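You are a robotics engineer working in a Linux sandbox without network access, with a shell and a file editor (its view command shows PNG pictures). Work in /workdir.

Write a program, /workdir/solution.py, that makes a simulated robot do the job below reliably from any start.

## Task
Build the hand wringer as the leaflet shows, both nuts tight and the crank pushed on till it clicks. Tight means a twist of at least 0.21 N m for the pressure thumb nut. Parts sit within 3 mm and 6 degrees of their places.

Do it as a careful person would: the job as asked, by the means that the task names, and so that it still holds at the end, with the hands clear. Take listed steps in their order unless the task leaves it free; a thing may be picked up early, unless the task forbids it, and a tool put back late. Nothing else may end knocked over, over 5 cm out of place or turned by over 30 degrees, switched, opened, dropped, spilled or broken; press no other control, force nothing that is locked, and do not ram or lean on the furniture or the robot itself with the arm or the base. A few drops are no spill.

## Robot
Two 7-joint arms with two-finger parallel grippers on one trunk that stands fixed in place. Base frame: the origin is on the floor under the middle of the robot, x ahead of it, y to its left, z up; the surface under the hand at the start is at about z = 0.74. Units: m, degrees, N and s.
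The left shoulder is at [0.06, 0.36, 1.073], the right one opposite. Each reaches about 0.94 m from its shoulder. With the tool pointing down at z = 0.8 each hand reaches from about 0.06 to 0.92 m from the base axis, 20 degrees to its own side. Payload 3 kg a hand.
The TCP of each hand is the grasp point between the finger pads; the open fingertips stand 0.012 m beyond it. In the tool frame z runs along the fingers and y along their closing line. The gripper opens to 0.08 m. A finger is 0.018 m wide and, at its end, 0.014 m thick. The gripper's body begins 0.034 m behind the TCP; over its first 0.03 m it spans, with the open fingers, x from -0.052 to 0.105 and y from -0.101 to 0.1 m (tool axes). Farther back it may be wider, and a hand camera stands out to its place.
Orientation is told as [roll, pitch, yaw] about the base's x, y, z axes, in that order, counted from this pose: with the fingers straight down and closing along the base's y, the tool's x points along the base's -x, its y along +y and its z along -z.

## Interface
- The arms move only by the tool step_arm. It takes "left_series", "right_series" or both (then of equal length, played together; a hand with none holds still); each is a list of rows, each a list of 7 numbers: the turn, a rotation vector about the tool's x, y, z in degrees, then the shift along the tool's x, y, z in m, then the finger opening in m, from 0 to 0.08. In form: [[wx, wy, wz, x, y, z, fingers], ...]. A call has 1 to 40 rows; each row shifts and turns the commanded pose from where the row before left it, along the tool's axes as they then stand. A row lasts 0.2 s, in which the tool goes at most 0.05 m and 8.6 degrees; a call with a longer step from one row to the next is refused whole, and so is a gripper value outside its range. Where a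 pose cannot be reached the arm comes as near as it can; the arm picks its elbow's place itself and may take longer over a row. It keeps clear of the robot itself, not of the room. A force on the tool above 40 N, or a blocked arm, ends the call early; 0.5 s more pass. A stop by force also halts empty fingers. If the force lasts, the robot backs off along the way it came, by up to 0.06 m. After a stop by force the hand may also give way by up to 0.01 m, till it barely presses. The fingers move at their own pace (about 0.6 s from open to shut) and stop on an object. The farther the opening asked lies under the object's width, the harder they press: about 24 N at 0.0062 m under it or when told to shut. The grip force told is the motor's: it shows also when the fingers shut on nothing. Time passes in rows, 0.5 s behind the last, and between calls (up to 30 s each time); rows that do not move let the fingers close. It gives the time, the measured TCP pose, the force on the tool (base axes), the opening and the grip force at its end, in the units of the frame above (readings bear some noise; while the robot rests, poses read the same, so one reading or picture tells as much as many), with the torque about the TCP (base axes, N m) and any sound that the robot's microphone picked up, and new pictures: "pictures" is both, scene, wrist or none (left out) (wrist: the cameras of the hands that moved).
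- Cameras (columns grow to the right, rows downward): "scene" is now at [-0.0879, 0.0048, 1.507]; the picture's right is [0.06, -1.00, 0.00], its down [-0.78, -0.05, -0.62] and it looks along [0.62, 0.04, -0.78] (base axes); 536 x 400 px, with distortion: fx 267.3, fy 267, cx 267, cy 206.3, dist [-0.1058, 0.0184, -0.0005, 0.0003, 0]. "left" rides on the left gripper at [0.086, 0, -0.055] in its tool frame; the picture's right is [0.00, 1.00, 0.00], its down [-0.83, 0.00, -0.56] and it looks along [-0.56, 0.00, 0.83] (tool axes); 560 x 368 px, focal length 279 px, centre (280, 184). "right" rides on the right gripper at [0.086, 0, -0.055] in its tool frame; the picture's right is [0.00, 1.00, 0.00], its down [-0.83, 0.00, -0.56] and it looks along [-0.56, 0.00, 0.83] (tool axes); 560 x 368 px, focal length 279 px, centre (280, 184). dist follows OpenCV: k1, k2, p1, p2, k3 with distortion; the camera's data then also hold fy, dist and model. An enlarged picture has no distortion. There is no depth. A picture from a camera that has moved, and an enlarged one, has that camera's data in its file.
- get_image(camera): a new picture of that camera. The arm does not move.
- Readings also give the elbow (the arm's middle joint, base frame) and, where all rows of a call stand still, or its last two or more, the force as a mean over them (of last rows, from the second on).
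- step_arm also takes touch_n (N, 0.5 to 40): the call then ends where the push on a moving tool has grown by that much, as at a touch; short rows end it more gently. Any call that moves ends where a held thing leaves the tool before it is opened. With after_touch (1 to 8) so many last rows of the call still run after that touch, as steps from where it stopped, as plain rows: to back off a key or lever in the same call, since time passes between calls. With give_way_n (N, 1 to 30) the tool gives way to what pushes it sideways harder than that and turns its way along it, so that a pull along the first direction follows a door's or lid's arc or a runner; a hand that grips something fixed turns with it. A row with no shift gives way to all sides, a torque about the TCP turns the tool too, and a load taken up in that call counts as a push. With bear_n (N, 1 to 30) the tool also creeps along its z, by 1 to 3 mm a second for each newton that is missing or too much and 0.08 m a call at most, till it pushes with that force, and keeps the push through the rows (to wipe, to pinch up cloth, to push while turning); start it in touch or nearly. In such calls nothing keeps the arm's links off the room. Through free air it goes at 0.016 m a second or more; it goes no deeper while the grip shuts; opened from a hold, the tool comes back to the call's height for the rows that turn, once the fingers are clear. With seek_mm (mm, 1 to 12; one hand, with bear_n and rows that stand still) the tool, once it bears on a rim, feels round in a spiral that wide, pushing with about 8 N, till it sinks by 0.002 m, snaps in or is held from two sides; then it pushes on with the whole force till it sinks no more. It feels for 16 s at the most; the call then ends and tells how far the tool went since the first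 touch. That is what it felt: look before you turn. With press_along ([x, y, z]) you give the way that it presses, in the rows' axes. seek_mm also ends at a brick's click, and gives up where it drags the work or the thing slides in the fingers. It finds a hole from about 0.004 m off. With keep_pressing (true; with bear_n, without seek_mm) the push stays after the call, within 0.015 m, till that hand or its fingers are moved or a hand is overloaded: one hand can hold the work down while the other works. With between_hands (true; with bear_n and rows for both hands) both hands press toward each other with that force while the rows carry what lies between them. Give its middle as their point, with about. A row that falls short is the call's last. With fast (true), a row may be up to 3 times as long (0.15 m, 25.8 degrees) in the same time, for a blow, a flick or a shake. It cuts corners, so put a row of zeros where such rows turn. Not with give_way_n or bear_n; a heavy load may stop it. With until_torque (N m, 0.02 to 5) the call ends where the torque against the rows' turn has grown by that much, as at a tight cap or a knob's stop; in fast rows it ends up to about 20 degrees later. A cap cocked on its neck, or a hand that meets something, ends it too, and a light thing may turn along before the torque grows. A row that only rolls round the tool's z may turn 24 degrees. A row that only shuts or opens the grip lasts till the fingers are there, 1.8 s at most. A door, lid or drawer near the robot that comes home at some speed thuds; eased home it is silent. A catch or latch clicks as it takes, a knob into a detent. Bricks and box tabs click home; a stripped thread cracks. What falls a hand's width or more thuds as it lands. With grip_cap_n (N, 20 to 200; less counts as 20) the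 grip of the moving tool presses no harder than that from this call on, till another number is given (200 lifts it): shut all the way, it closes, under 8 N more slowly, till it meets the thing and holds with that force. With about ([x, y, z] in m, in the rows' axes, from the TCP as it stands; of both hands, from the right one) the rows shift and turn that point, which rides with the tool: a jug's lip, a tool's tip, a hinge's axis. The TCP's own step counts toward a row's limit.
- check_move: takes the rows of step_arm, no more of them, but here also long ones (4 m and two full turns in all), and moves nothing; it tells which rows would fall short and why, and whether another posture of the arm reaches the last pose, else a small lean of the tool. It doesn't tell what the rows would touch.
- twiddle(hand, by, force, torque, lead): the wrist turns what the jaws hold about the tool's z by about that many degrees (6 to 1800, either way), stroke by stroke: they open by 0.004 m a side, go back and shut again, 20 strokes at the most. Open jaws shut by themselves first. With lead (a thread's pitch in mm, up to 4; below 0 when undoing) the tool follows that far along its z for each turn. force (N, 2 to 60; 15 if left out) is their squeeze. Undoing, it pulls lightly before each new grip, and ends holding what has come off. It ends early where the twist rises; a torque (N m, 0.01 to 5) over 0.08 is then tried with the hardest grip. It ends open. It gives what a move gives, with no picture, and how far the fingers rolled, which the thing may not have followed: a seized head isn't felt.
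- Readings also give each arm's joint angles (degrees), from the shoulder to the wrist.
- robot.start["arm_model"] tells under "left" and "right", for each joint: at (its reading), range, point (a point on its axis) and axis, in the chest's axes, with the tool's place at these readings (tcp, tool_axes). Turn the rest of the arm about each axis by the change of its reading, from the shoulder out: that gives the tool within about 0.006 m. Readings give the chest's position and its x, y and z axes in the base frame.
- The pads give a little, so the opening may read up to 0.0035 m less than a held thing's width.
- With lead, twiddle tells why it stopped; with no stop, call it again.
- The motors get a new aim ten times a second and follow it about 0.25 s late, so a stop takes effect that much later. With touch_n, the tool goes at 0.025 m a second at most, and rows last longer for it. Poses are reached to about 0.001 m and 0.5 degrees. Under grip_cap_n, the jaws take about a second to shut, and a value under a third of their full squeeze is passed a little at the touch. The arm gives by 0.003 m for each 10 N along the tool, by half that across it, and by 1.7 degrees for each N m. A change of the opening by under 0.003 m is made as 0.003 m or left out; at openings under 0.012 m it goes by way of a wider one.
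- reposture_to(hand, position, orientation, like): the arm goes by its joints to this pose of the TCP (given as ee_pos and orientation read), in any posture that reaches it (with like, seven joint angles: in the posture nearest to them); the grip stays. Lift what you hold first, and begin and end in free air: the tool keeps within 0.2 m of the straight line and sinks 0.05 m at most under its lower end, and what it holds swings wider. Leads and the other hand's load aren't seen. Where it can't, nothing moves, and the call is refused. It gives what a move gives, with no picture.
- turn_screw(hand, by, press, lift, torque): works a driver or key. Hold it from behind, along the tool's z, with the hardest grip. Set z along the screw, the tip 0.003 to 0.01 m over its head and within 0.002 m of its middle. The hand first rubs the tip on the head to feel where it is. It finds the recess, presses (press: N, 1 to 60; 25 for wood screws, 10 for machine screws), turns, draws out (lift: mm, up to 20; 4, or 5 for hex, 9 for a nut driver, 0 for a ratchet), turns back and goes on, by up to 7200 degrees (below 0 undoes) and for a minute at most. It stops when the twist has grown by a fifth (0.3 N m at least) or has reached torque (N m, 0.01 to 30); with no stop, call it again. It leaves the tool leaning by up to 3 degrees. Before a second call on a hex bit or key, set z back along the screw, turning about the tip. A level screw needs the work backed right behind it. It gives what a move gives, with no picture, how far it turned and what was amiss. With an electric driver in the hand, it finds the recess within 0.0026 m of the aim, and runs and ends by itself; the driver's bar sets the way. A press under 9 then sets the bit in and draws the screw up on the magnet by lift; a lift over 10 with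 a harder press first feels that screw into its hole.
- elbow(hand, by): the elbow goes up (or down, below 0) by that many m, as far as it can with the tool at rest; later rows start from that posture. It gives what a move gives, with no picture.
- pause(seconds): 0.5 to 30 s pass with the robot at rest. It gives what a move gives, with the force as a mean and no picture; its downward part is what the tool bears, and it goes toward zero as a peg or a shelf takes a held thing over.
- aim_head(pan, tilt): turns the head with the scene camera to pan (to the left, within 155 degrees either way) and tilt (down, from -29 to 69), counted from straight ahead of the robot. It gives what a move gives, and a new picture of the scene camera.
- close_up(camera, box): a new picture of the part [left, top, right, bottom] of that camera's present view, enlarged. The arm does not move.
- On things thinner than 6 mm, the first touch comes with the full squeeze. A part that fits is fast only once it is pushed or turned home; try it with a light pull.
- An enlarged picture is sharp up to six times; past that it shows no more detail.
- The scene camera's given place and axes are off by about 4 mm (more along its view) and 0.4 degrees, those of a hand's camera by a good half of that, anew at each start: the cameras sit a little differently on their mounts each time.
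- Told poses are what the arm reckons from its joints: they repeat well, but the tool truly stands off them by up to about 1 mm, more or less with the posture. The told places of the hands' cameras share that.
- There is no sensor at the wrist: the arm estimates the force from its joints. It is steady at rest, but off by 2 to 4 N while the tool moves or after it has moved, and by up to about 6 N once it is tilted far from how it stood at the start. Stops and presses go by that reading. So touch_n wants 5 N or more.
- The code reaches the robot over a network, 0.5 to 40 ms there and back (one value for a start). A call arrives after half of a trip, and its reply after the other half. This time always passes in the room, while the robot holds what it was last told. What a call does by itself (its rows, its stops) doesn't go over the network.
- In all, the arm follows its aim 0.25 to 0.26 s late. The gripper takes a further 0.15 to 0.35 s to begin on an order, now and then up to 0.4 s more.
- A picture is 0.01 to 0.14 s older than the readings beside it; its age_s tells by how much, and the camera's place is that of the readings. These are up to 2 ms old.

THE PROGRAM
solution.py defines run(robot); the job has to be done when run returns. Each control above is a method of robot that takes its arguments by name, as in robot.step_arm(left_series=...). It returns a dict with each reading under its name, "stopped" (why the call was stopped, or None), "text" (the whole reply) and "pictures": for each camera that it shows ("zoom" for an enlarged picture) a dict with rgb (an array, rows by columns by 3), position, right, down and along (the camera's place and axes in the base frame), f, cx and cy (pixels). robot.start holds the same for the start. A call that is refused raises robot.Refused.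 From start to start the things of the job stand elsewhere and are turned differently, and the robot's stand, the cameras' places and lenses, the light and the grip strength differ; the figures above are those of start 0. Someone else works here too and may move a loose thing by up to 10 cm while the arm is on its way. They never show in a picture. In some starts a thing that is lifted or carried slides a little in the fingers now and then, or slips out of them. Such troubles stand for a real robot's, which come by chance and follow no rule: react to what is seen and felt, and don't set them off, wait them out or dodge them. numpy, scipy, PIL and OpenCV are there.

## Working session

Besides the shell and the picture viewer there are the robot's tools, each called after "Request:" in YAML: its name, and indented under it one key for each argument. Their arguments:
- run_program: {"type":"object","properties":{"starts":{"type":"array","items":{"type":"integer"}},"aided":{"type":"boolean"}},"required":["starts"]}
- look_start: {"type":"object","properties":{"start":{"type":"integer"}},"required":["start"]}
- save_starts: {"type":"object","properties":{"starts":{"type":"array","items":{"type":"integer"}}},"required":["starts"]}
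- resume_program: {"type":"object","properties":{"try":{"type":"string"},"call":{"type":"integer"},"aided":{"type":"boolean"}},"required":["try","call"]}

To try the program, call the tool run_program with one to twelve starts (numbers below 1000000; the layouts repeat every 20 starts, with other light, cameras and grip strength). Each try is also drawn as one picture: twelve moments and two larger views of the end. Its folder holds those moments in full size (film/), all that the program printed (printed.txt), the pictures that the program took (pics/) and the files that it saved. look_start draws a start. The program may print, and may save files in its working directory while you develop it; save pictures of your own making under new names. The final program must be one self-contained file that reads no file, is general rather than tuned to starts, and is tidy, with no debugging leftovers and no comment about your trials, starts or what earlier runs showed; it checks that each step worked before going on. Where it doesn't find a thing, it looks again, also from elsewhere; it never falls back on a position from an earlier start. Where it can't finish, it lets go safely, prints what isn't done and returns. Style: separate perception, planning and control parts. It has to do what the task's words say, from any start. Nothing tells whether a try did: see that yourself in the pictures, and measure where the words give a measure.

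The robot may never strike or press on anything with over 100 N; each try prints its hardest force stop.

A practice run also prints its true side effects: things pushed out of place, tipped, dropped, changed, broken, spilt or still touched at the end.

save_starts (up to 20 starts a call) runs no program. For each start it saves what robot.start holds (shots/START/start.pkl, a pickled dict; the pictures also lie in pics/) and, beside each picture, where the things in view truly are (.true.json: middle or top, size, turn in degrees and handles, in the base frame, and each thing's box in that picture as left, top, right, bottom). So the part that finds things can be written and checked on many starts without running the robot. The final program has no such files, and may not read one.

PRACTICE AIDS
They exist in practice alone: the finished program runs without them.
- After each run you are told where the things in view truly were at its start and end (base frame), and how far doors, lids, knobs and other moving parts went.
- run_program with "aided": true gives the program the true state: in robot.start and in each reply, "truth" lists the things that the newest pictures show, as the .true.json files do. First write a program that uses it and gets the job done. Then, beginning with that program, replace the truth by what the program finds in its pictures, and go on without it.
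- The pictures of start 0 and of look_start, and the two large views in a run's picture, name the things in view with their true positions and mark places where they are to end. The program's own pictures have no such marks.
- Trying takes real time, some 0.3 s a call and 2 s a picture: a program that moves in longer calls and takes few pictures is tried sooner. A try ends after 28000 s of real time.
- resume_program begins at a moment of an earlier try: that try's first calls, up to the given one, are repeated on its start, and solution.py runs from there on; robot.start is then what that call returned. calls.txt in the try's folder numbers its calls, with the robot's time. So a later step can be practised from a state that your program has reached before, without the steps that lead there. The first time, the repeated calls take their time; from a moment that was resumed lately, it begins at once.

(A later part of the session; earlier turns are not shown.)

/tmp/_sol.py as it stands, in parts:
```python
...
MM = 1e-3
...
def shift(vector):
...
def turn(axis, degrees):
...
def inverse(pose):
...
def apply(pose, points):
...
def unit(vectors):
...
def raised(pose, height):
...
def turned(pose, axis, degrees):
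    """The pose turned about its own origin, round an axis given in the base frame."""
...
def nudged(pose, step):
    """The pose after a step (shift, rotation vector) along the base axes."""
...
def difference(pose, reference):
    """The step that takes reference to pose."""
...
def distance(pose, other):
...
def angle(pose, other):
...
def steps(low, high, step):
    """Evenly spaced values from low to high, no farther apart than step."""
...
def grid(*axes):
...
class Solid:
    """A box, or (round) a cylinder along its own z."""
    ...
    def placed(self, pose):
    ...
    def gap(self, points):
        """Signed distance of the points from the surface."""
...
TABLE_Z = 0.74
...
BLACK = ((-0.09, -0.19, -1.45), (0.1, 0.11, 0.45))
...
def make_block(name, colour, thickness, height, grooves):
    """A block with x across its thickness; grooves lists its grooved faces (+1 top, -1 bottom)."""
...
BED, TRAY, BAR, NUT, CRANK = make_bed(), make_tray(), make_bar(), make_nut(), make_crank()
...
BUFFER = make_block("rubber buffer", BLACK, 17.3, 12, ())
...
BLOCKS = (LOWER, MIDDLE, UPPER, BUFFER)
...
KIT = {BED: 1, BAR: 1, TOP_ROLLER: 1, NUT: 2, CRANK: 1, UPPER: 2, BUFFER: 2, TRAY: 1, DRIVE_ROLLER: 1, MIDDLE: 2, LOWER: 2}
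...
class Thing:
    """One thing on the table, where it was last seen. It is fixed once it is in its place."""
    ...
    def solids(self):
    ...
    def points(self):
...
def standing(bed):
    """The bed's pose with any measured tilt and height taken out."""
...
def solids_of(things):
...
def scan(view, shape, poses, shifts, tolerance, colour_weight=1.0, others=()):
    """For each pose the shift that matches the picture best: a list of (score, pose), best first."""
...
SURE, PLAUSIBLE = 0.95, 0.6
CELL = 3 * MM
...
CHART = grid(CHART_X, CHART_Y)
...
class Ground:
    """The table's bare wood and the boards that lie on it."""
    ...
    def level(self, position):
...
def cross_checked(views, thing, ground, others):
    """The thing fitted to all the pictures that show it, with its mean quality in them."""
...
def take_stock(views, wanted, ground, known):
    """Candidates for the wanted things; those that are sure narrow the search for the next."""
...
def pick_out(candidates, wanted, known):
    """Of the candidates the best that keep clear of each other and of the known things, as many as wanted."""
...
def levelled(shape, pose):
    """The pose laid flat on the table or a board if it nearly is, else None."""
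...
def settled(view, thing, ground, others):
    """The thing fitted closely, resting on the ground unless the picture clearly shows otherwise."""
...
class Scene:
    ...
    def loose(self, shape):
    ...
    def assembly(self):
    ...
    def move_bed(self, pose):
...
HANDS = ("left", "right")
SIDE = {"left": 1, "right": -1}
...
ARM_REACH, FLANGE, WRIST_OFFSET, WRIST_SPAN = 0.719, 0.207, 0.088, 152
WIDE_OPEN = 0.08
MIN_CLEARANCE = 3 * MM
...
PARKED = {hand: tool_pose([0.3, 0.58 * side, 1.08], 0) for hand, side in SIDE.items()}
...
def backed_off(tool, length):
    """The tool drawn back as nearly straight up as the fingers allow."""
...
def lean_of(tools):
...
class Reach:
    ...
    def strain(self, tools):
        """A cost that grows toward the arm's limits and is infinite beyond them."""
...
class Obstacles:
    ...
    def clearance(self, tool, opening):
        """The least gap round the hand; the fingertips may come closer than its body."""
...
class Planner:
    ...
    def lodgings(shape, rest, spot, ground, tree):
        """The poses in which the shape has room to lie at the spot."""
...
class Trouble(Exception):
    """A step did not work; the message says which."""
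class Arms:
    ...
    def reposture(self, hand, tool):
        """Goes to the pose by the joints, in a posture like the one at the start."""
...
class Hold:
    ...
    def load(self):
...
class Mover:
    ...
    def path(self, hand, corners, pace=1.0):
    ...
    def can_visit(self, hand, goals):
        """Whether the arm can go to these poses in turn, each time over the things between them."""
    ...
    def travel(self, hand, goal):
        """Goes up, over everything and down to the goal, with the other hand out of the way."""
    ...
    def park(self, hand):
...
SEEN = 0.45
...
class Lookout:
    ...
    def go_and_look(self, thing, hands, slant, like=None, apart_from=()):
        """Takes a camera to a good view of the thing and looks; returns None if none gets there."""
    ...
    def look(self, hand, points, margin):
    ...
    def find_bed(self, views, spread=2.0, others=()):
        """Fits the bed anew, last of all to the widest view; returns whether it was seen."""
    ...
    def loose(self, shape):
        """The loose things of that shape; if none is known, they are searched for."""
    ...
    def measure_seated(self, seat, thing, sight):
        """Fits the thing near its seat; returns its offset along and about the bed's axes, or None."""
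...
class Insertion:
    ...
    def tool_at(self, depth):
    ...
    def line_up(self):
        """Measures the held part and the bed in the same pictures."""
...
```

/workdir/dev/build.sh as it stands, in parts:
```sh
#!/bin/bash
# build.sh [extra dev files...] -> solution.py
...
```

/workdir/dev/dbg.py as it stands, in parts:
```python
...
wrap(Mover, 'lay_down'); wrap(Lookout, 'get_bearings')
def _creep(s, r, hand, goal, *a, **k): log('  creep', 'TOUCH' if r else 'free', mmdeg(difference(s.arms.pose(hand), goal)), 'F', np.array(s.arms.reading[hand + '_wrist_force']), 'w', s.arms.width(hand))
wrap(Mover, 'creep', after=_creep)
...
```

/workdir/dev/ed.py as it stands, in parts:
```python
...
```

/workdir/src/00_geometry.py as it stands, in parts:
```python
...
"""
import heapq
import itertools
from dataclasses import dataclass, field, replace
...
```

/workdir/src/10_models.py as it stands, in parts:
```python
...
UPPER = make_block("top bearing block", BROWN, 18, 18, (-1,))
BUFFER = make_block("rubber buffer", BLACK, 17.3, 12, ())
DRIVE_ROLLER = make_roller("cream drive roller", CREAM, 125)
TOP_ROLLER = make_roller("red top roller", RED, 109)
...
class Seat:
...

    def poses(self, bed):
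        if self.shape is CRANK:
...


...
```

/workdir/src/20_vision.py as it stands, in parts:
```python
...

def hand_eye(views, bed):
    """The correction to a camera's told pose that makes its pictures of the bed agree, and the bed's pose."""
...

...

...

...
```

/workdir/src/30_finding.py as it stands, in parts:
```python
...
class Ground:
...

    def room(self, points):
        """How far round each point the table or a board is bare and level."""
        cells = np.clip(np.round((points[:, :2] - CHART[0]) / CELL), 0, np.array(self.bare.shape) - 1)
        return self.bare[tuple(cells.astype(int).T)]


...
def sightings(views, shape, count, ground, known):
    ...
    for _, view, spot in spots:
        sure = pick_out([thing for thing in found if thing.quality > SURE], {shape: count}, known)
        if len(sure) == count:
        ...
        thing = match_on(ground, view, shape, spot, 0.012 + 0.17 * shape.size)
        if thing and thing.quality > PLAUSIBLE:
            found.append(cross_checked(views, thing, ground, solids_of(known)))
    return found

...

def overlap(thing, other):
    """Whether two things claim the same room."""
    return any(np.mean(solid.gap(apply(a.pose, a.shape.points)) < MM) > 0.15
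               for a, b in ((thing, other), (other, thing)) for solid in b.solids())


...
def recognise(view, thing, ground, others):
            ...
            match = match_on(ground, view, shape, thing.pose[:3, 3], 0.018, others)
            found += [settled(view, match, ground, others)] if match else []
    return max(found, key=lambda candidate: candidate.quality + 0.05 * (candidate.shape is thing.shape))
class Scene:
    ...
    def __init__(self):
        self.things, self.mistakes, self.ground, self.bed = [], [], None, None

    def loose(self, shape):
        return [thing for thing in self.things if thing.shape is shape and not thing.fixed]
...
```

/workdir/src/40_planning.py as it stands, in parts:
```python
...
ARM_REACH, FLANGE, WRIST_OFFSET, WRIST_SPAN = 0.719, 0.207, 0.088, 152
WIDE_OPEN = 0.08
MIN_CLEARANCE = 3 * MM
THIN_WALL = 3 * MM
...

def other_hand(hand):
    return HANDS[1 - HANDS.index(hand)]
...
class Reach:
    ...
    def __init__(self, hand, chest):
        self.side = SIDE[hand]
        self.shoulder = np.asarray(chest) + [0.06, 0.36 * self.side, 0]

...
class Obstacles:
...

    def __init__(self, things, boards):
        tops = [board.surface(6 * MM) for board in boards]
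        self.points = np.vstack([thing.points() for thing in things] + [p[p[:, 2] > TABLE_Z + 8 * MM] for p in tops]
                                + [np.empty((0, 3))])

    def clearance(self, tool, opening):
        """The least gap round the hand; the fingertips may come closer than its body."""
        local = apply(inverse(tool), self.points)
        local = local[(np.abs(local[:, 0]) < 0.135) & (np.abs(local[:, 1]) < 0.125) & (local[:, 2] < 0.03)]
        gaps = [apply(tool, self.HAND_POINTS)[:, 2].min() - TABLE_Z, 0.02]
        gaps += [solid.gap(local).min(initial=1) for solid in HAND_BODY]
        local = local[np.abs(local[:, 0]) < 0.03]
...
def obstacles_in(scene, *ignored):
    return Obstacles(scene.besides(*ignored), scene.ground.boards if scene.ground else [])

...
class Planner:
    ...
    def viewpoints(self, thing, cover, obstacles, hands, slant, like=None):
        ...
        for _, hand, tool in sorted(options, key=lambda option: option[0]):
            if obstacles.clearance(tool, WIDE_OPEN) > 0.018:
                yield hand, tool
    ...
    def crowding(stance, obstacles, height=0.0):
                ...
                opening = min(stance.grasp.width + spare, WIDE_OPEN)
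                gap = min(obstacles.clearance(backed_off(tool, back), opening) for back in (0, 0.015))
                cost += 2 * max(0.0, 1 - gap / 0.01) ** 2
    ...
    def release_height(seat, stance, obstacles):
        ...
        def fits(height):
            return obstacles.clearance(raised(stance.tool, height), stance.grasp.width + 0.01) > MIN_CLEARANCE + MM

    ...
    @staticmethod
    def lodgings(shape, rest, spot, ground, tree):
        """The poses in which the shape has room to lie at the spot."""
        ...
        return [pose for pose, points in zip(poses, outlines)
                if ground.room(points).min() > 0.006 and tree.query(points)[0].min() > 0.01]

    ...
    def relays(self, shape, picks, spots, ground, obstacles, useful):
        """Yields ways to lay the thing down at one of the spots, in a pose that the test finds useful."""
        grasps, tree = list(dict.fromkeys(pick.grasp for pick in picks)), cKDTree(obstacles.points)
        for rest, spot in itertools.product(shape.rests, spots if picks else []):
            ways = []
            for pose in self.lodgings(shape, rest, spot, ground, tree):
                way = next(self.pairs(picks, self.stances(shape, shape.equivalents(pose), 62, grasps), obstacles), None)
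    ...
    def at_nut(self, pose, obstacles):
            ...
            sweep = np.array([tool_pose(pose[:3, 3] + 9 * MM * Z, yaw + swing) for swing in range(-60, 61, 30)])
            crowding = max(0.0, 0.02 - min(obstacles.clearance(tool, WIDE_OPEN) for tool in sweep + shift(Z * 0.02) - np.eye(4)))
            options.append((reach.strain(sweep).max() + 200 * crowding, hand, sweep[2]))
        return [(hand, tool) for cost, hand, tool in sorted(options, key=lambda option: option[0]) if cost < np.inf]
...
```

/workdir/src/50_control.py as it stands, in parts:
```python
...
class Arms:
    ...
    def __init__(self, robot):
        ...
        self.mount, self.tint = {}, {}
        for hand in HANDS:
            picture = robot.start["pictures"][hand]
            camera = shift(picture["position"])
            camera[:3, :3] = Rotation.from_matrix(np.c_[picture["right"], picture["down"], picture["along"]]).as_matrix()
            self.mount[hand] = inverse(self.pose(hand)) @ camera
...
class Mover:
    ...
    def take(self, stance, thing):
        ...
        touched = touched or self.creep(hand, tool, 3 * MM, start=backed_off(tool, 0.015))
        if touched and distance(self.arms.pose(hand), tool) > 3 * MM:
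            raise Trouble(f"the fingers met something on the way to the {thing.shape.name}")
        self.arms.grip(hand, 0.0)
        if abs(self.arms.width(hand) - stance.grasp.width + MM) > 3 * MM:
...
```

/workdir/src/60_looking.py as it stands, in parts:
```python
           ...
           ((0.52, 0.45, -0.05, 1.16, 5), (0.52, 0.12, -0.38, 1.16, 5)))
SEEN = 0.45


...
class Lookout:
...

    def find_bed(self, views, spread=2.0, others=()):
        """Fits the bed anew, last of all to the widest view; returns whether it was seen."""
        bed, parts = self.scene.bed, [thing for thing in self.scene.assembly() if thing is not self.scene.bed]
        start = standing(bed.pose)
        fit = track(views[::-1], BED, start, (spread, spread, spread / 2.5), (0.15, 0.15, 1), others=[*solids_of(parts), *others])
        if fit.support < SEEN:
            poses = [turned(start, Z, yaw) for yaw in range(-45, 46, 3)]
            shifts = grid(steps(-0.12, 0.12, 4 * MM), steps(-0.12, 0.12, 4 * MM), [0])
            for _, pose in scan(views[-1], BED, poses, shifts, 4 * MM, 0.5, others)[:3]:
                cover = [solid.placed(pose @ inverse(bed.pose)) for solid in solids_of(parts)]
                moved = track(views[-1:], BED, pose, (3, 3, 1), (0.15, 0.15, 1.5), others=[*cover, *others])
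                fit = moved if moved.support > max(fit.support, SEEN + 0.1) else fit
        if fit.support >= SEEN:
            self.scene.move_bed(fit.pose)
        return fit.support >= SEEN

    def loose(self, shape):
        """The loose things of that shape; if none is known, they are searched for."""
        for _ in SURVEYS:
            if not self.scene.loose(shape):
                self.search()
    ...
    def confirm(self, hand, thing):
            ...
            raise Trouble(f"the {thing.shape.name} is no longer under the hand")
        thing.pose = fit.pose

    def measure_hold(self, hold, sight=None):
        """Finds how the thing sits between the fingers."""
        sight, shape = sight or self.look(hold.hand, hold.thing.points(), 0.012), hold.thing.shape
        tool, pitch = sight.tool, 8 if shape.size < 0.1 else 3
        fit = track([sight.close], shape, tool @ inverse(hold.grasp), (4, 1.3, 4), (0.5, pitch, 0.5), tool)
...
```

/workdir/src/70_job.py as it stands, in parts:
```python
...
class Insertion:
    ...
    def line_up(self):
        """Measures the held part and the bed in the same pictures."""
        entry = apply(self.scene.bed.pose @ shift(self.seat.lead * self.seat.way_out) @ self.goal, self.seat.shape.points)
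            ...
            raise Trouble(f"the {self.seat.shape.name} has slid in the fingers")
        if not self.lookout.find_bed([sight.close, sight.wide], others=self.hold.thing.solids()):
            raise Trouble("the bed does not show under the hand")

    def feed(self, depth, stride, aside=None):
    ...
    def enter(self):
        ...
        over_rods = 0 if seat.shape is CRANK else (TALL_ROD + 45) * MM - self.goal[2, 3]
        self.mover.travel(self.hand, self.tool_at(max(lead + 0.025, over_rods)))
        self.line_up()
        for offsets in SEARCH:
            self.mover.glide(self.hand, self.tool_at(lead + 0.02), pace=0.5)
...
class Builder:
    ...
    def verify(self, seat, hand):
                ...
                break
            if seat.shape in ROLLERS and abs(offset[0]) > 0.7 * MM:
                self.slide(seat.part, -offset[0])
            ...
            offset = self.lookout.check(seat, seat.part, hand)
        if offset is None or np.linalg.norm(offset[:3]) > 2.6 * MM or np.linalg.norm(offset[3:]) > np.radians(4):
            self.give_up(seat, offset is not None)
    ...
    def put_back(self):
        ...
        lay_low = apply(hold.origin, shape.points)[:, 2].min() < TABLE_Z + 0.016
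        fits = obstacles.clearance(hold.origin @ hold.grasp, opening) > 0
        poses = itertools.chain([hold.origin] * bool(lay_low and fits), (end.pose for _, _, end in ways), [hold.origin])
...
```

```bash
cd /workdir && cat > /tmp/e.py <<'E'
exec(open('/workdir/dev/ed.py').read())
# models
sub(10,'BUFFER = make_block("rubber buffer", BLACK, 17.3, 12, ())\n','BUFFER = make_block("rubber buffer", BLACK, 17.9, 12, ())\nSQUEEZED = {BUFFER: make_block("rubber buffer", BLACK, 17.3, 12, ())}\n')
# finding
sub(30,'''    def room(self, points):
        """How far round each point the table or a board is bare and level."""
        cells = np.clip(np.round((points[:, :2] - CHART[0]) / CELL), 0, np.array(self.bare.shape) - 1)
        return self.bare[tuple(cells.astype(int).T)]
''','''    def cells(self, points):
        return tuple(np.clip(np.round((points[:, :2] - CHART[0]) / CELL), 0, np.array(self.bare.shape) - 1).astype(int).T)

    def room(self, points):
        """How far round each point the table or a board is bare and level."""
        return self.bare[self.cells(points)]

    def carries(self, thing):
        return self.table[self.cells(thing.points())].mean() > 0.75
''')
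sub(30,'''        sure = pick_out([thing for thing in found if thing.quality > SURE], {shape: count}, known)''','''        sure = pick_out([thing for thing in found if thing.quality > SURE + 0.1 * (shape in BLOCKS)], {shape: count}, known)''')
sub(30,'''        if thing and thing.quality > PLAUSIBLE:
            found.append(cross_checked(views, thing, ground, solids_of(known)))
    return found''','''        if thing and thing.quality > PLAUSIBLE and ground.carries(thing):
            found.append(cross_checked(views, thing, ground, solids_of(known)))
    return [thing for thing in found if ground.carries(thing)]''')
sub(30,'''def overlap(thing, other):
    """Whether two things claim the same room."""
    return any(np.mean(solid.gap(apply(a.pose, a.shape.points)) < MM) > 0.15
               for a, b in ((thing, other), (other, thing)) for solid in b.solids())
''','''def sinks_into(thing, solids):
    return any(np.mean(solid.gap(thing.points()) < MM) > 0.15 for solid in solids)


def overlap(thing, other):
    """Whether two things claim the same room."""
    return sinks_into(thing, other.solids()) or sinks_into(other, thing.solids())
''')
sub(30,'''            found += [settled(view, match, ground, others)] if match else []''','''            found += [settled(view, match, ground, others)] if match and not sinks_into(match, others) else []''')
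sub(30,'''        self.things, self.mistakes, self.ground, self.bed = [], [], None, None''','''        self.things, self.ground, self.bed = [], None, None
        self.mistakes = []  # sightings that a closer look did not bear out
        self.bumps = []  # tool poses that the hand was stopped on its way to''')
# planning
sub(40,'''def other_hand(hand):''','''def wrist_centre(hand, tool):
    """Where the wrist's housing stands out from the tool's axis, toward the shoulder."""
    axis = tool[:3, 2]
    flange = tool[:3, 3] - FLANGE * axis
    home = (SHOULDER * [1, SIDE[hand], 1] - flange) * [1, 1, 0]
    return flange + WRIST_OFFSET * unit(home - (home @ axis) * axis)


def other_hand(hand):''')
sub(40,'WIDE_OPEN = 0.08\n','SHOULDER, WRIST_RADIUS = np.array([0.06, 0.36, 0]), 0.06\nWIDE_OPEN = 0.08\n')
sub(40,'np.asarray(chest) + [0.06, 0.36 * self.side, 0]','np.asarray(chest) + SHOULDER * [1, self.side, 1]')
sub(40,'''    def __init__(self, things, boards):
''','''    def __init__(self, things, boards, bumps=()):
        self.bumps = bumps
''')
sub(40,'''    def clearance(self, tool, opening):
        """The least gap round the hand; the fingertips may come closer than its body."""
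        local = apply(inverse(tool), self.points)
        local = local[(np.abs(local[:, 0]) < 0.135) & (np.abs(local[:, 1]) < 0.125) & (local[:, 2] < 0.03)]
        gaps = [apply(tool, self.HAND_POINTS)[:, 2].min() - TABLE_Z, 0.02]
''','''    def clearance(self, hand, tool, opening):
        """The least gap round the hand and its wrist; the fingertips may come closer than the rest."""
        if sum(distance(tool, bump) < 0.015 and angle(tool, bump) < 18 for bump in self.bumps) > 1:
            return 0.0
        local, wrist = apply(inverse(tool), self.points), wrist_centre(hand, tool)
        local = local[(np.abs(local[:, 0]) < 0.135) & (np.abs(local[:, 1]) < 0.125) & (local[:, 2] < 0.03)]
        gaps = [apply(tool, self.HAND_POINTS)[:, 2].min() - TABLE_Z, 0.02,
                min(self.tree.query(wrist)[0], wrist[2] - TABLE_Z) - WRIST_RADIUS]
''')
sub(40,'''                                + [np.empty((0, 3))])
''','''                                + [np.empty((0, 3))])
        self.tree = cKDTree(self.points)
''')
sub(40,'scene.ground.boards if scene.ground else [])','scene.ground.boards if scene.ground else [], scene.bumps)')
sub(40,'obstacles.clearance(tool, WIDE_OPEN) > 0.018','obstacles.clearance(hand, tool, WIDE_OPEN) > 0.018')
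sub(40,'obstacles.clearance(backed_off(tool, back), opening)','obstacles.clearance(stance.hand, backed_off(tool, back), opening)')
sub(40,'''            return obstacles.clearance(raised(stance.tool, height), stance.grasp.width + 0.01) > MIN_CLEARANCE + MM''','''            gap = obstacles.clearance(stance.hand, raised(stance.tool, height), stance.grasp.width + 0.01)
            return gap > MIN_CLEARANCE + MM''')
sub(40,'''            crowding = max(0.0, 0.02 - min(obstacles.clearance(tool, WIDE_OPEN) for tool in sweep + shift(Z * 0.02) - np.eye(4)))
            options.append((reach.strain(sweep).max() + 200 * crowding, hand, sweep[2]))''','''            gap = min(obstacles.clearance(hand, raised(tool, 0.02), WIDE_OPEN) for tool in sweep)
            options.append((reach.strain(sweep).max() + 200 * (0.02 - gap), hand, sweep[2]))''')
sub(40,'''    def lodgings(shape, rest, spot, ground, tree):''','''    def lodgings(shape, rest, spot, ground, obstacles):''')
sub(40,'and tree.query(points)[0].min() > 0.01]','and obstacles.tree.query(points)[0].min() > 0.01]')
sub(40,'''        grasps, tree = list(dict.fromkeys(pick.grasp for pick in picks)), cKDTree(obstacles.points)''','''        grasps = list(dict.fromkeys(pick.grasp for pick in picks))''')
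sub(40,'self.lodgings(shape, rest, spot, ground, tree)','self.lodgings(shape, rest, spot, ground, obstacles)')
# control
sub(50,'''> 3 * MM:
            raise Trouble(f"the fingers met''','''> 3 * MM:
            self.scene.bumps.append(tool)
            raise Trouble(f"the fingers met''')
# looking
between(60,'    def find_bed(','    def loose(','''    def find_bed(self, views, spread=2.0, others=()):
        """Fits the bed anew, searching the widest view if it has been moved; returns whether it was seen."""
        bed, parts = self.scene.bed, solids_of(thing for thing in self.scene.assembly() if thing is not self.scene.bed)
        start = standing(bed.pose)
        fit = track(views[::-1], BED, start, (spread, spread, spread / 2.5), (0.15, 0.15, 1), others=[*parts, *others])
        if fit.count < FEW_EDGES:
            return False
        if fit.support < SEEN:
            poses = [turned(start, Z, yaw) for yaw in range(-45, 46, 3)]
            shifts = grid(steps(-0.12, 0.12, 4 * MM), steps(-0.12, 0.12, 4 * MM), [0])
            for _, pose in scan(views[-1], BED, poses, shifts, 4 * MM, 0.5, others)[:3]:
                cover = [solid.placed(pose @ inverse(bed.pose)) for solid in parts]
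                moved = track(views[-1:], BED, pose, (3, 3, 1), (0.15, 0.15, 1.5), others=[*cover, *others])
                if moved.count > 2 * FEW_EDGES and moved.support > max(fit.support, SEEN + 0.15):
                    fit = moved
        if fit.support >= SEEN:
            self.scene.move_bed(fit.pose)
        return fit.support >= SEEN

''')
sub(60,'SEEN = 0.45\n','SEEN, FEW_EDGES = 0.45, 60\n')
sub(60,'''        sight, shape = sight or self.look(hold.hand, hold.thing.points(), 0.012), hold.thing.shape
''','''        sight = sight or self.look(hold.hand, hold.thing.points(), 0.012)
        shape = SQUEEZED.get(hold.thing.shape, hold.thing.shape)
''')
between(60,'        thing.pose = fit.pose\n        return difference(inverse(bed)',None,'''        thing.pose = fit.pose if seat.shape is TRAY else over(ideal, fit.pose, sight.close.eye)
        return difference(inverse(bed) @ thing.pose, inverse(bed) @ ideal)

    def check(self, seat, thing, hand):
        """The thing's offset from its seat, or None if it is not there; bad news is checked from two more places."""
        visited, like, results = [], self.arms.pose(hand), []
        for slant in (55, 40, 30):
            sight = self.go_and_look(thing, HANDS if visited else [hand], slant, like, visited)
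            offset = sight and self.measure_seated(seat, thing, sight)
            if offset is not None:
                results.append((offset, thing.pose))
                if seat.accepts(offset):
                    return offset
            visited.append(sight.tool if sight else like)
        offset, thing.pose = min(results, key=lambda result: np.linalg.norm(result[0][:3]), default=(None, thing.pose))
        return offset


''')
sub(20,'''def hand_eye(''','''def over(place, seen, eye):
    """The seen pose slid along the line of sight, where a picture tells least, to stand over or on the place."""
    sight, offset = unit(seen[:3, 3] - eye), (seen - place)[:3, 3]
    slide = -(offset[:2] @ sight[:2]) / (sight[:2] @ sight[:2] + 0.06)
    return shift(np.clip(slide, -5 * MM, 5 * MM) * sight) @ seen


def hand_eye(''')
sub(10,'''    def poses(self, bed):''','''    def accepts(self, offset):
        return np.linalg.norm(offset[:3]) < (3 if self.shape is TRAY else 2.6) * MM and np.linalg.norm(offset[3:]) < np.radians(5)

    def poses(self, bed):''')
# job
sub(70,'''        """Measures the held part and the bed in the same pictures."""''','''        """Measures the held part and the bed in the same pictures; returns whether the bed showed."""''')
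sub(70,'''        if not self.lookout.find_bed([sight.close, sight.wide], others=self.hold.thing.solids()):
            raise Trouble("the bed does not show under the hand")
''','''        return self.lookout.find_bed([sight.close, sight.wide], others=self.hold.thing.solids())

    def peek(self):
        """Finds the bed from both sides, past a part that hides it."""
        above, obstacles, seen = self.arms.pose(self.hand), self.mover.obstacles(), []
        for side in (-1, 1):
            tools = [raised(above @ shift(side * length * Y), 0.03) for length in (0.13, 0.1)]
            tool = next((tool for tool in tools if obstacles.clearance(self.hand, tool, WIDE_OPEN) > 0.015
                         and self.mover.can_visit(self.hand, [tool])), None)
            if tool is not None:
                self.mover.travel(self.hand, tool)
                sight = self.lookout.look(self.hand, self.scene.bed.points(), 0.01)
                if self.lookout.find_bed([sight.close, sight.wide], others=self.hold.thing.solids()):
                    seen.append(self.scene.bed.pose)
        if not seen:
            raise Trouble("the bed does not show under the hand")
        self.scene.move_bed(nudged(seen[0], difference(seen[-1], seen[0]) / 2))
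''')
sub(70,'''        self.mover.travel(self.hand, self.tool_at(max(lead + 0.025, over_rods)))
        self.line_up()
''','''        height = max(lead + 0.025, over_rods)
        self.mover.travel(self.hand, self.tool_at(height))
        if not self.line_up():
            self.peek()
            self.mover.travel(self.hand, self.tool_at(height))
''')
sub(70,'abs(offset[0]) > 0.7 * MM','abs(offset[0]) > 0.9 * MM')
sub(70,'''        if offset is None or np.linalg.norm(offset[:3]) > 2.6 * MM or np.linalg.norm(offset[3:]) > np.radians(4):''','''        if offset is None or not seat.accepts(offset):''')
sub(70,'obstacles.clearance(hold.origin @ hold.grasp, opening)','obstacles.clearance(hold.hand, hold.origin @ hold.grasp, opening)')
sub(70,'''        for hand in HANDS:
            self.mover.park(hand)
            self.arms.reposture(hand, PARKED[hand])
''','''        for hand in sorted(HANDS, key=lambda hand: -distance(self.arms.pose(hand), PARKED[hand])):
            self.mover.park(hand)
            with contextlib.suppress(Trouble):
                self.arms.reposture(hand, PARKED[hand])
''')
sub(0,'import heapq\n','import contextlib\nimport heapq\n')
sub('dev/dbg.py','''def _creep(s, r, hand, goal, *a, **k): log(''','''def _wrist(s, hand):
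    m = s.robot.start['arm_model'][hand]; q = s.reading[hand + '_joint angles']; T = np.eye(4)
    for i in range(5): T = T @ shift(m['point'][i]) @ turn(unit(np.array(m['axis'][i])), q[i] - m['at'][i]) @ shift(-np.array(m['point'][i]))
    return (apply(T, np.array(m['point'][5])) + s.robot.start['chest position'] - wrist_centre(hand, s.pose(hand))) * 1e3
wrap(Arms, 'grip', after=lambda s, r, h, o: lean_of(s.pose(h)) > 18 and log('  wrist', h, round(lean_of(s.pose(h))), _wrist(s, h).round(), s.reading[h + '_joint angles']))
def _creep(s, r, hand, goal, *a, **k): log(''')
E
python /tmp/e.py && dev/build.sh dev/dbg.py && cat dev/t_plan.py | head -40 && cat > /tmp/a.py <<'E'
exec(open('/workdir/dev/kshow.py').read().split("if __name__")[0])
for s in (40,42,43,46,47):
    g=None
    for f in sorted(glob.glob(f'runs/014_start{s}/k*_recognise_rubbu.pkl'))[:2]:
        d=kload(f'014_start{s}',os.path.basename(f)[1:4])
        if g is None:
            st=pickle.load(open(sorted(glob.glob(f'runs/014_start{s}/state*'))[0],'rb')); g=Ground.__new__(Ground); g.table,g.bare=st['ground'][:2]; g.boards=[Solid(*b) for b in st['ground'][2]]
        r=recognise(d['views'][0],Thing(BUFFER,d['prior']),g,d['others']); print(s,r.shape.name,r.pose[:3,3]*1e3,round(r.quality,2),levelled(r.shape,r.pose) is not None)
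d=kload('014_start44',13); V=d['views']; g=Ground(V)
known=[Thing(SH[n],p,q,f) for n,p,q,f in d['things'] if f]; W={s:c for s,c in KIT.items() if s is not BED}
t0=time.time();print([(t.shape.name[:6],t.pose[:2,3].round(2).tolist(),round(float(t.quality),2)) for t in pick_out(take_stock(V,W,g,known),W,known) if t.shape in BLOCKS],time.time()-t0)
E
python /tmp/a.py
```

```text
2318 solution.py
exec(open('/workdir/dev/lib.py').read())
SH={s.name:s for s in [*KIT,LEAFLET]}
def scene_of(l):
    d=pickle.load(open(f'/tmp/scene{l}.pkl','rb')); sc=Scene()
    sc.things=[Thing(SH[n],p,q,fixed=SH[n] in (BED,LEAFLET)) for n,p,q in d['things']]
    for t in sc.things:
        f=levelled(t.shape,t.pose) if t.shape is not LEAFLET else None
        if f is not None: t.pose=f
    sc.bed=[t for t in sc.things if t.shape is BED][0]; sc.bed.pose=BED.resting(np.eye(4),heading(sc.bed.pose[:3,0]),*sc.bed.pose[:2,3],TABLE_Z)
    g=Ground.__new__(Ground); g.boards=[Solid(*b) for b in d['boards']]; g.table=d['table']; g.bare=d['wood']; sc.ground=g
    return sc
RELAY='r' in sys.argv
for l in map(int,[a for a in sys.argv[1:] if a!='r']):
    sc=scene_of(l); pl=Planner([0,0,1.0728]); st=make_steps(); seats=[s for x in st for s in x]; t0=time.time()
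    sc.bed.pose=pl.crank_end(seats,sc); o=f'{l} yaw {heading(sc.bed.pose[:3,0]):.0f} ({time.time()-t0:.1f}s)'
    for step in st:
        for _ in range(6):
            op=[s for s in step if s.part is None]
            if not op or not sc.loose(step[0].shape): break
            seat,th,pick=pl.assign(op,sc.loose(step[0].shape),sc); ob=obstacles_in(sc,th)
            vp=next(pl.viewpoints(th,sc.cover(th),obstacles_in(sc),[pick.hand] if pick else HANDS,32,pick and pick.tool),None)
            w=next(pl.to_seat(th.pose,seat,sc.bed.pose,ob),None); n=th.shape.name.split()[0][:3]
            if w: o+=f' {n}:{w[1].hand[0]}{w[0]:.1f}'+(f'[{lean_of(w[1].tool):.0f}>{lean_of(w[2].tool):.0f} h{1e3*pl.release_height(seat,w[2],ob):.0f}]' if n=='low' else '')+('' if vp else '(noview)'); th.pose=w[2].pose; th.fixed=True; seat.part=th
            else:
                ins=pl.insertions(seat,sc.bed.pose); pk=pl.picks(th.shape,th.pose,60,list(dict.fromkeys(e.grasp for e in ins))); allp=pl.picks(th.shape,th.pose,62)
                lift=lambda e: raised(e.tool,pl.release_height(seat,e,ob))
                cl=lambda ss,f: {h:round(1e3*max([ob.clearance(f(s),s.grasp.width+.007) for s in ss if s.hand==h][:40],default=-1),1) for h in HANDS}
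                if 'v' in os.environ.get('V',''): print(l,th.shape.name,th.pose[:3,3],'zaxis',th.pose[:3,2],'ends',len(ins),cl(ins,lift),'picks',len(pk),cl(pk,lambda s:s.tool),'all',len(allp),cl(allp,lambda s:s.tool))
                t1=time.time(); w=next(pl.by_table(th,seat,sc.bed.pose,sc.ground,ob),None) if RELAY else None
                o+=f' {n}:RELAY({time.time()-t1:.0f}s)'+(f'{w[1].hand[0]}{w[0]:.1f}[{lean_of(w[1].tool):.0f}>{lean_of(w[2].tool):.0f}]' if w else 'FAIL')
                if not w: th.pose=sc.bed.pose@seat.pose; th.fixed=True; seat.part=th
                else: th.pose=w[2].pose
    print(o,f'{time.time()-t0:.0f}s')
40 rubber buffer [ 448.12 -314.93  754.97] 1.19 True
40 rubber buffer [389.78 268.07 754.67] 1.18 True
42 rubber buffer [ 648.   -365.52  754.89] 1.22 True
42 rubber buffer [596.37 421.75 754.62] 1.15 True
43 rubber buffer [ 457.24 -272.28  755.19] 1.21 True
43 rubber buffer [338.68 228.47 745.61] 1.14 True
46 rubber buffer [ 597.21 -365.33  755.08] 1.21 True
46 rubber buffer [503.41  75.71 745.98] 1.23 True
47 rubber buffer [ 448.98 -364.75  755.02] 1.18 True
47 rubber buffer [381.79 313.13 755.13] 1.14 True
[('rubber', [0.45, -0.31], 1.24), ('middle', [0.45, -0.2], 1.19), ('middle', [0.47, 0.33], 1.19), ('top be', [0.45, -0.26], 1.18), ('rubber', [0.4, 0.12], 1.16), ('top be', [0.46, 0.41], 1.15), ('lower ', [0.43, -0.38], 0.97), ('lower ', [0.45, 0.5], 0.91)] 11.505407571792603
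```

```bash
cd /workdir && sed -i 's/ob.clearance(f(s)/ob.clearance(s.hand,f(s)/' dev/t_plan.py && (timeout 500 python dev/t_plan.py r 0 1 2 3 5 > /tmp/p1.txt 2>&1 & timeout 500 python dev/t_plan.py r 4 6 7 8 9 > /tmp/p2.txt 2>&1; wait; cat /tmp/p1.txt /tmp/p2.txt)
```

```text
0 yaw -76 (0.3s) low:l0.8[0>0 h63] low:r0.8[0>0 h63] dri:r2.2 cre:r1.9 mid:l0.8 mid:r0.9 red:l1.7 top:l1.4 top:r1.9 rub:r1.9 rub:r1.9 top:l1.8 thu:l1.0 thu:r1.2 cra:r2.4 12s
1 yaw -106 (0.3s) low:l0.7[0>0 h63] low:l0.7[0>0 h63] dri:l3.7 cre:RELAY(1s)r12.6[15>21] cre:l3.8 mid:l0.8 mid:r1.1 red:l1.8 top:l1.3 top:r1.6 rub:r1.9 rub:l3.7 top:l2.0 thu:r1.7 thu:l2.0 cra:r2.8 10s
2 yaw 174 (0.3s) low:l0.7[0>0 h63] low:r3.9[25>25 h57] dri:r2.3 cre:r3.6 mid:r0.9 mid:l2.5 red:l2.3 top:r1.4 top:l3.1 rub:r1.8 rub:l3.5 top:l2.1 thu:r1.2 thu:l4.0 cra:r2.7 7s
3 yaw -80 (0.3s) low:l1.3[0>0 h63] low:RELAY(19s)l6.8[49>30] low:RELAY(2s)r5.6[30>60] low:r0.8[0>0 h63] dri:r2.1 cre:r2.0 mid:l0.8 mid:r0.9 red:l1.7 top:l1.3 top:r1.4 rub:r2.0 rub:r2.0 top:l1.9 thu:r1.3 thu:l1.7 cra:r2.7 30s
5 yaw -166 (0.3s) low:l1.0[12>0 h63] low:RELAY(32s)r1.7[0>0] low:RELAY(2s)l6.3[30>60] low:l0.8[0>0 h63] dri:r2.6 cre:r3.9 mid:l0.8 mid:r1.1 red:l2.0 top:r1.4 top:l1.4 rub:l1.8 rub:r2.2 top:l1.7 thu:l1.2 thu:l1.1 cra:r2.6 43s
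4 yaw 137 (0.3s) low:r1.7[19>0 h63] dri:r2.2 cre:r2.7 mid:l0.8 mid:r0.8 red:l1.8 top:l1.3 top:r1.9 rub:l2.0 rub:l3.9 top:l1.9 thu:l1.1 thu:r1.2 cra:r4.1 12s
6 yaw 179 (0.3s) low:r1.7[17>0 h63] low:RELAY(23s)l9.1[43>50] low:RELAY(1s)r5.1[55>35] low:l1.6[0>0 h63] dri:r2.4 cre:r3.2 mid:r0.8 mid:l1.6 red:l2.0 top:r1.4 top:l2.2 rub:r1.8 rub:l3.1 top:l2.1 thu:r1.2 thu:l1.9 cra:r2.8 32s
7 yaw -79 (0.3s) low:l1.0[0>0 h63] low:RELAY(1s)l7.4[21>60] low:r1.1[0>0 h63] dri:r2.1 cre:r1.9 mid:r0.8 mid:l0.9 red:l1.7 top:l1.4 top:r1.7 rub:r1.9 rub:r1.9 top:l1.6 thu:r1.2 thu:r1.4 cra:r2.3 8s
8 yaw -85 (0.3s) low:l0.7[0>0 h63] low:r2.4[5>5 h63] dri:r2.2 cre:r2.0 mid:l0.8 mid:r0.8 red:l1.7 top:l1.4 top:r1.4 rub:r1.9 rub:r2.0 top:l1.9 thu:l1.1 cra:r2.3 7s
9 yaw 178 (0.3s) low:l0.8[0>0 h63] low:RELAY(2s)l4.7[32>60] low:l0.7[0>0 h63] dri:r2.2 cre:r2.2 mid:l0.7 mid:r0.8 red:l1.8 top:l1.3 top:r1.4 rub:r1.8 rub:l4.6 top:l1.9 thu:l1.1 thu:r1.1 cra:r2.9 10s
```

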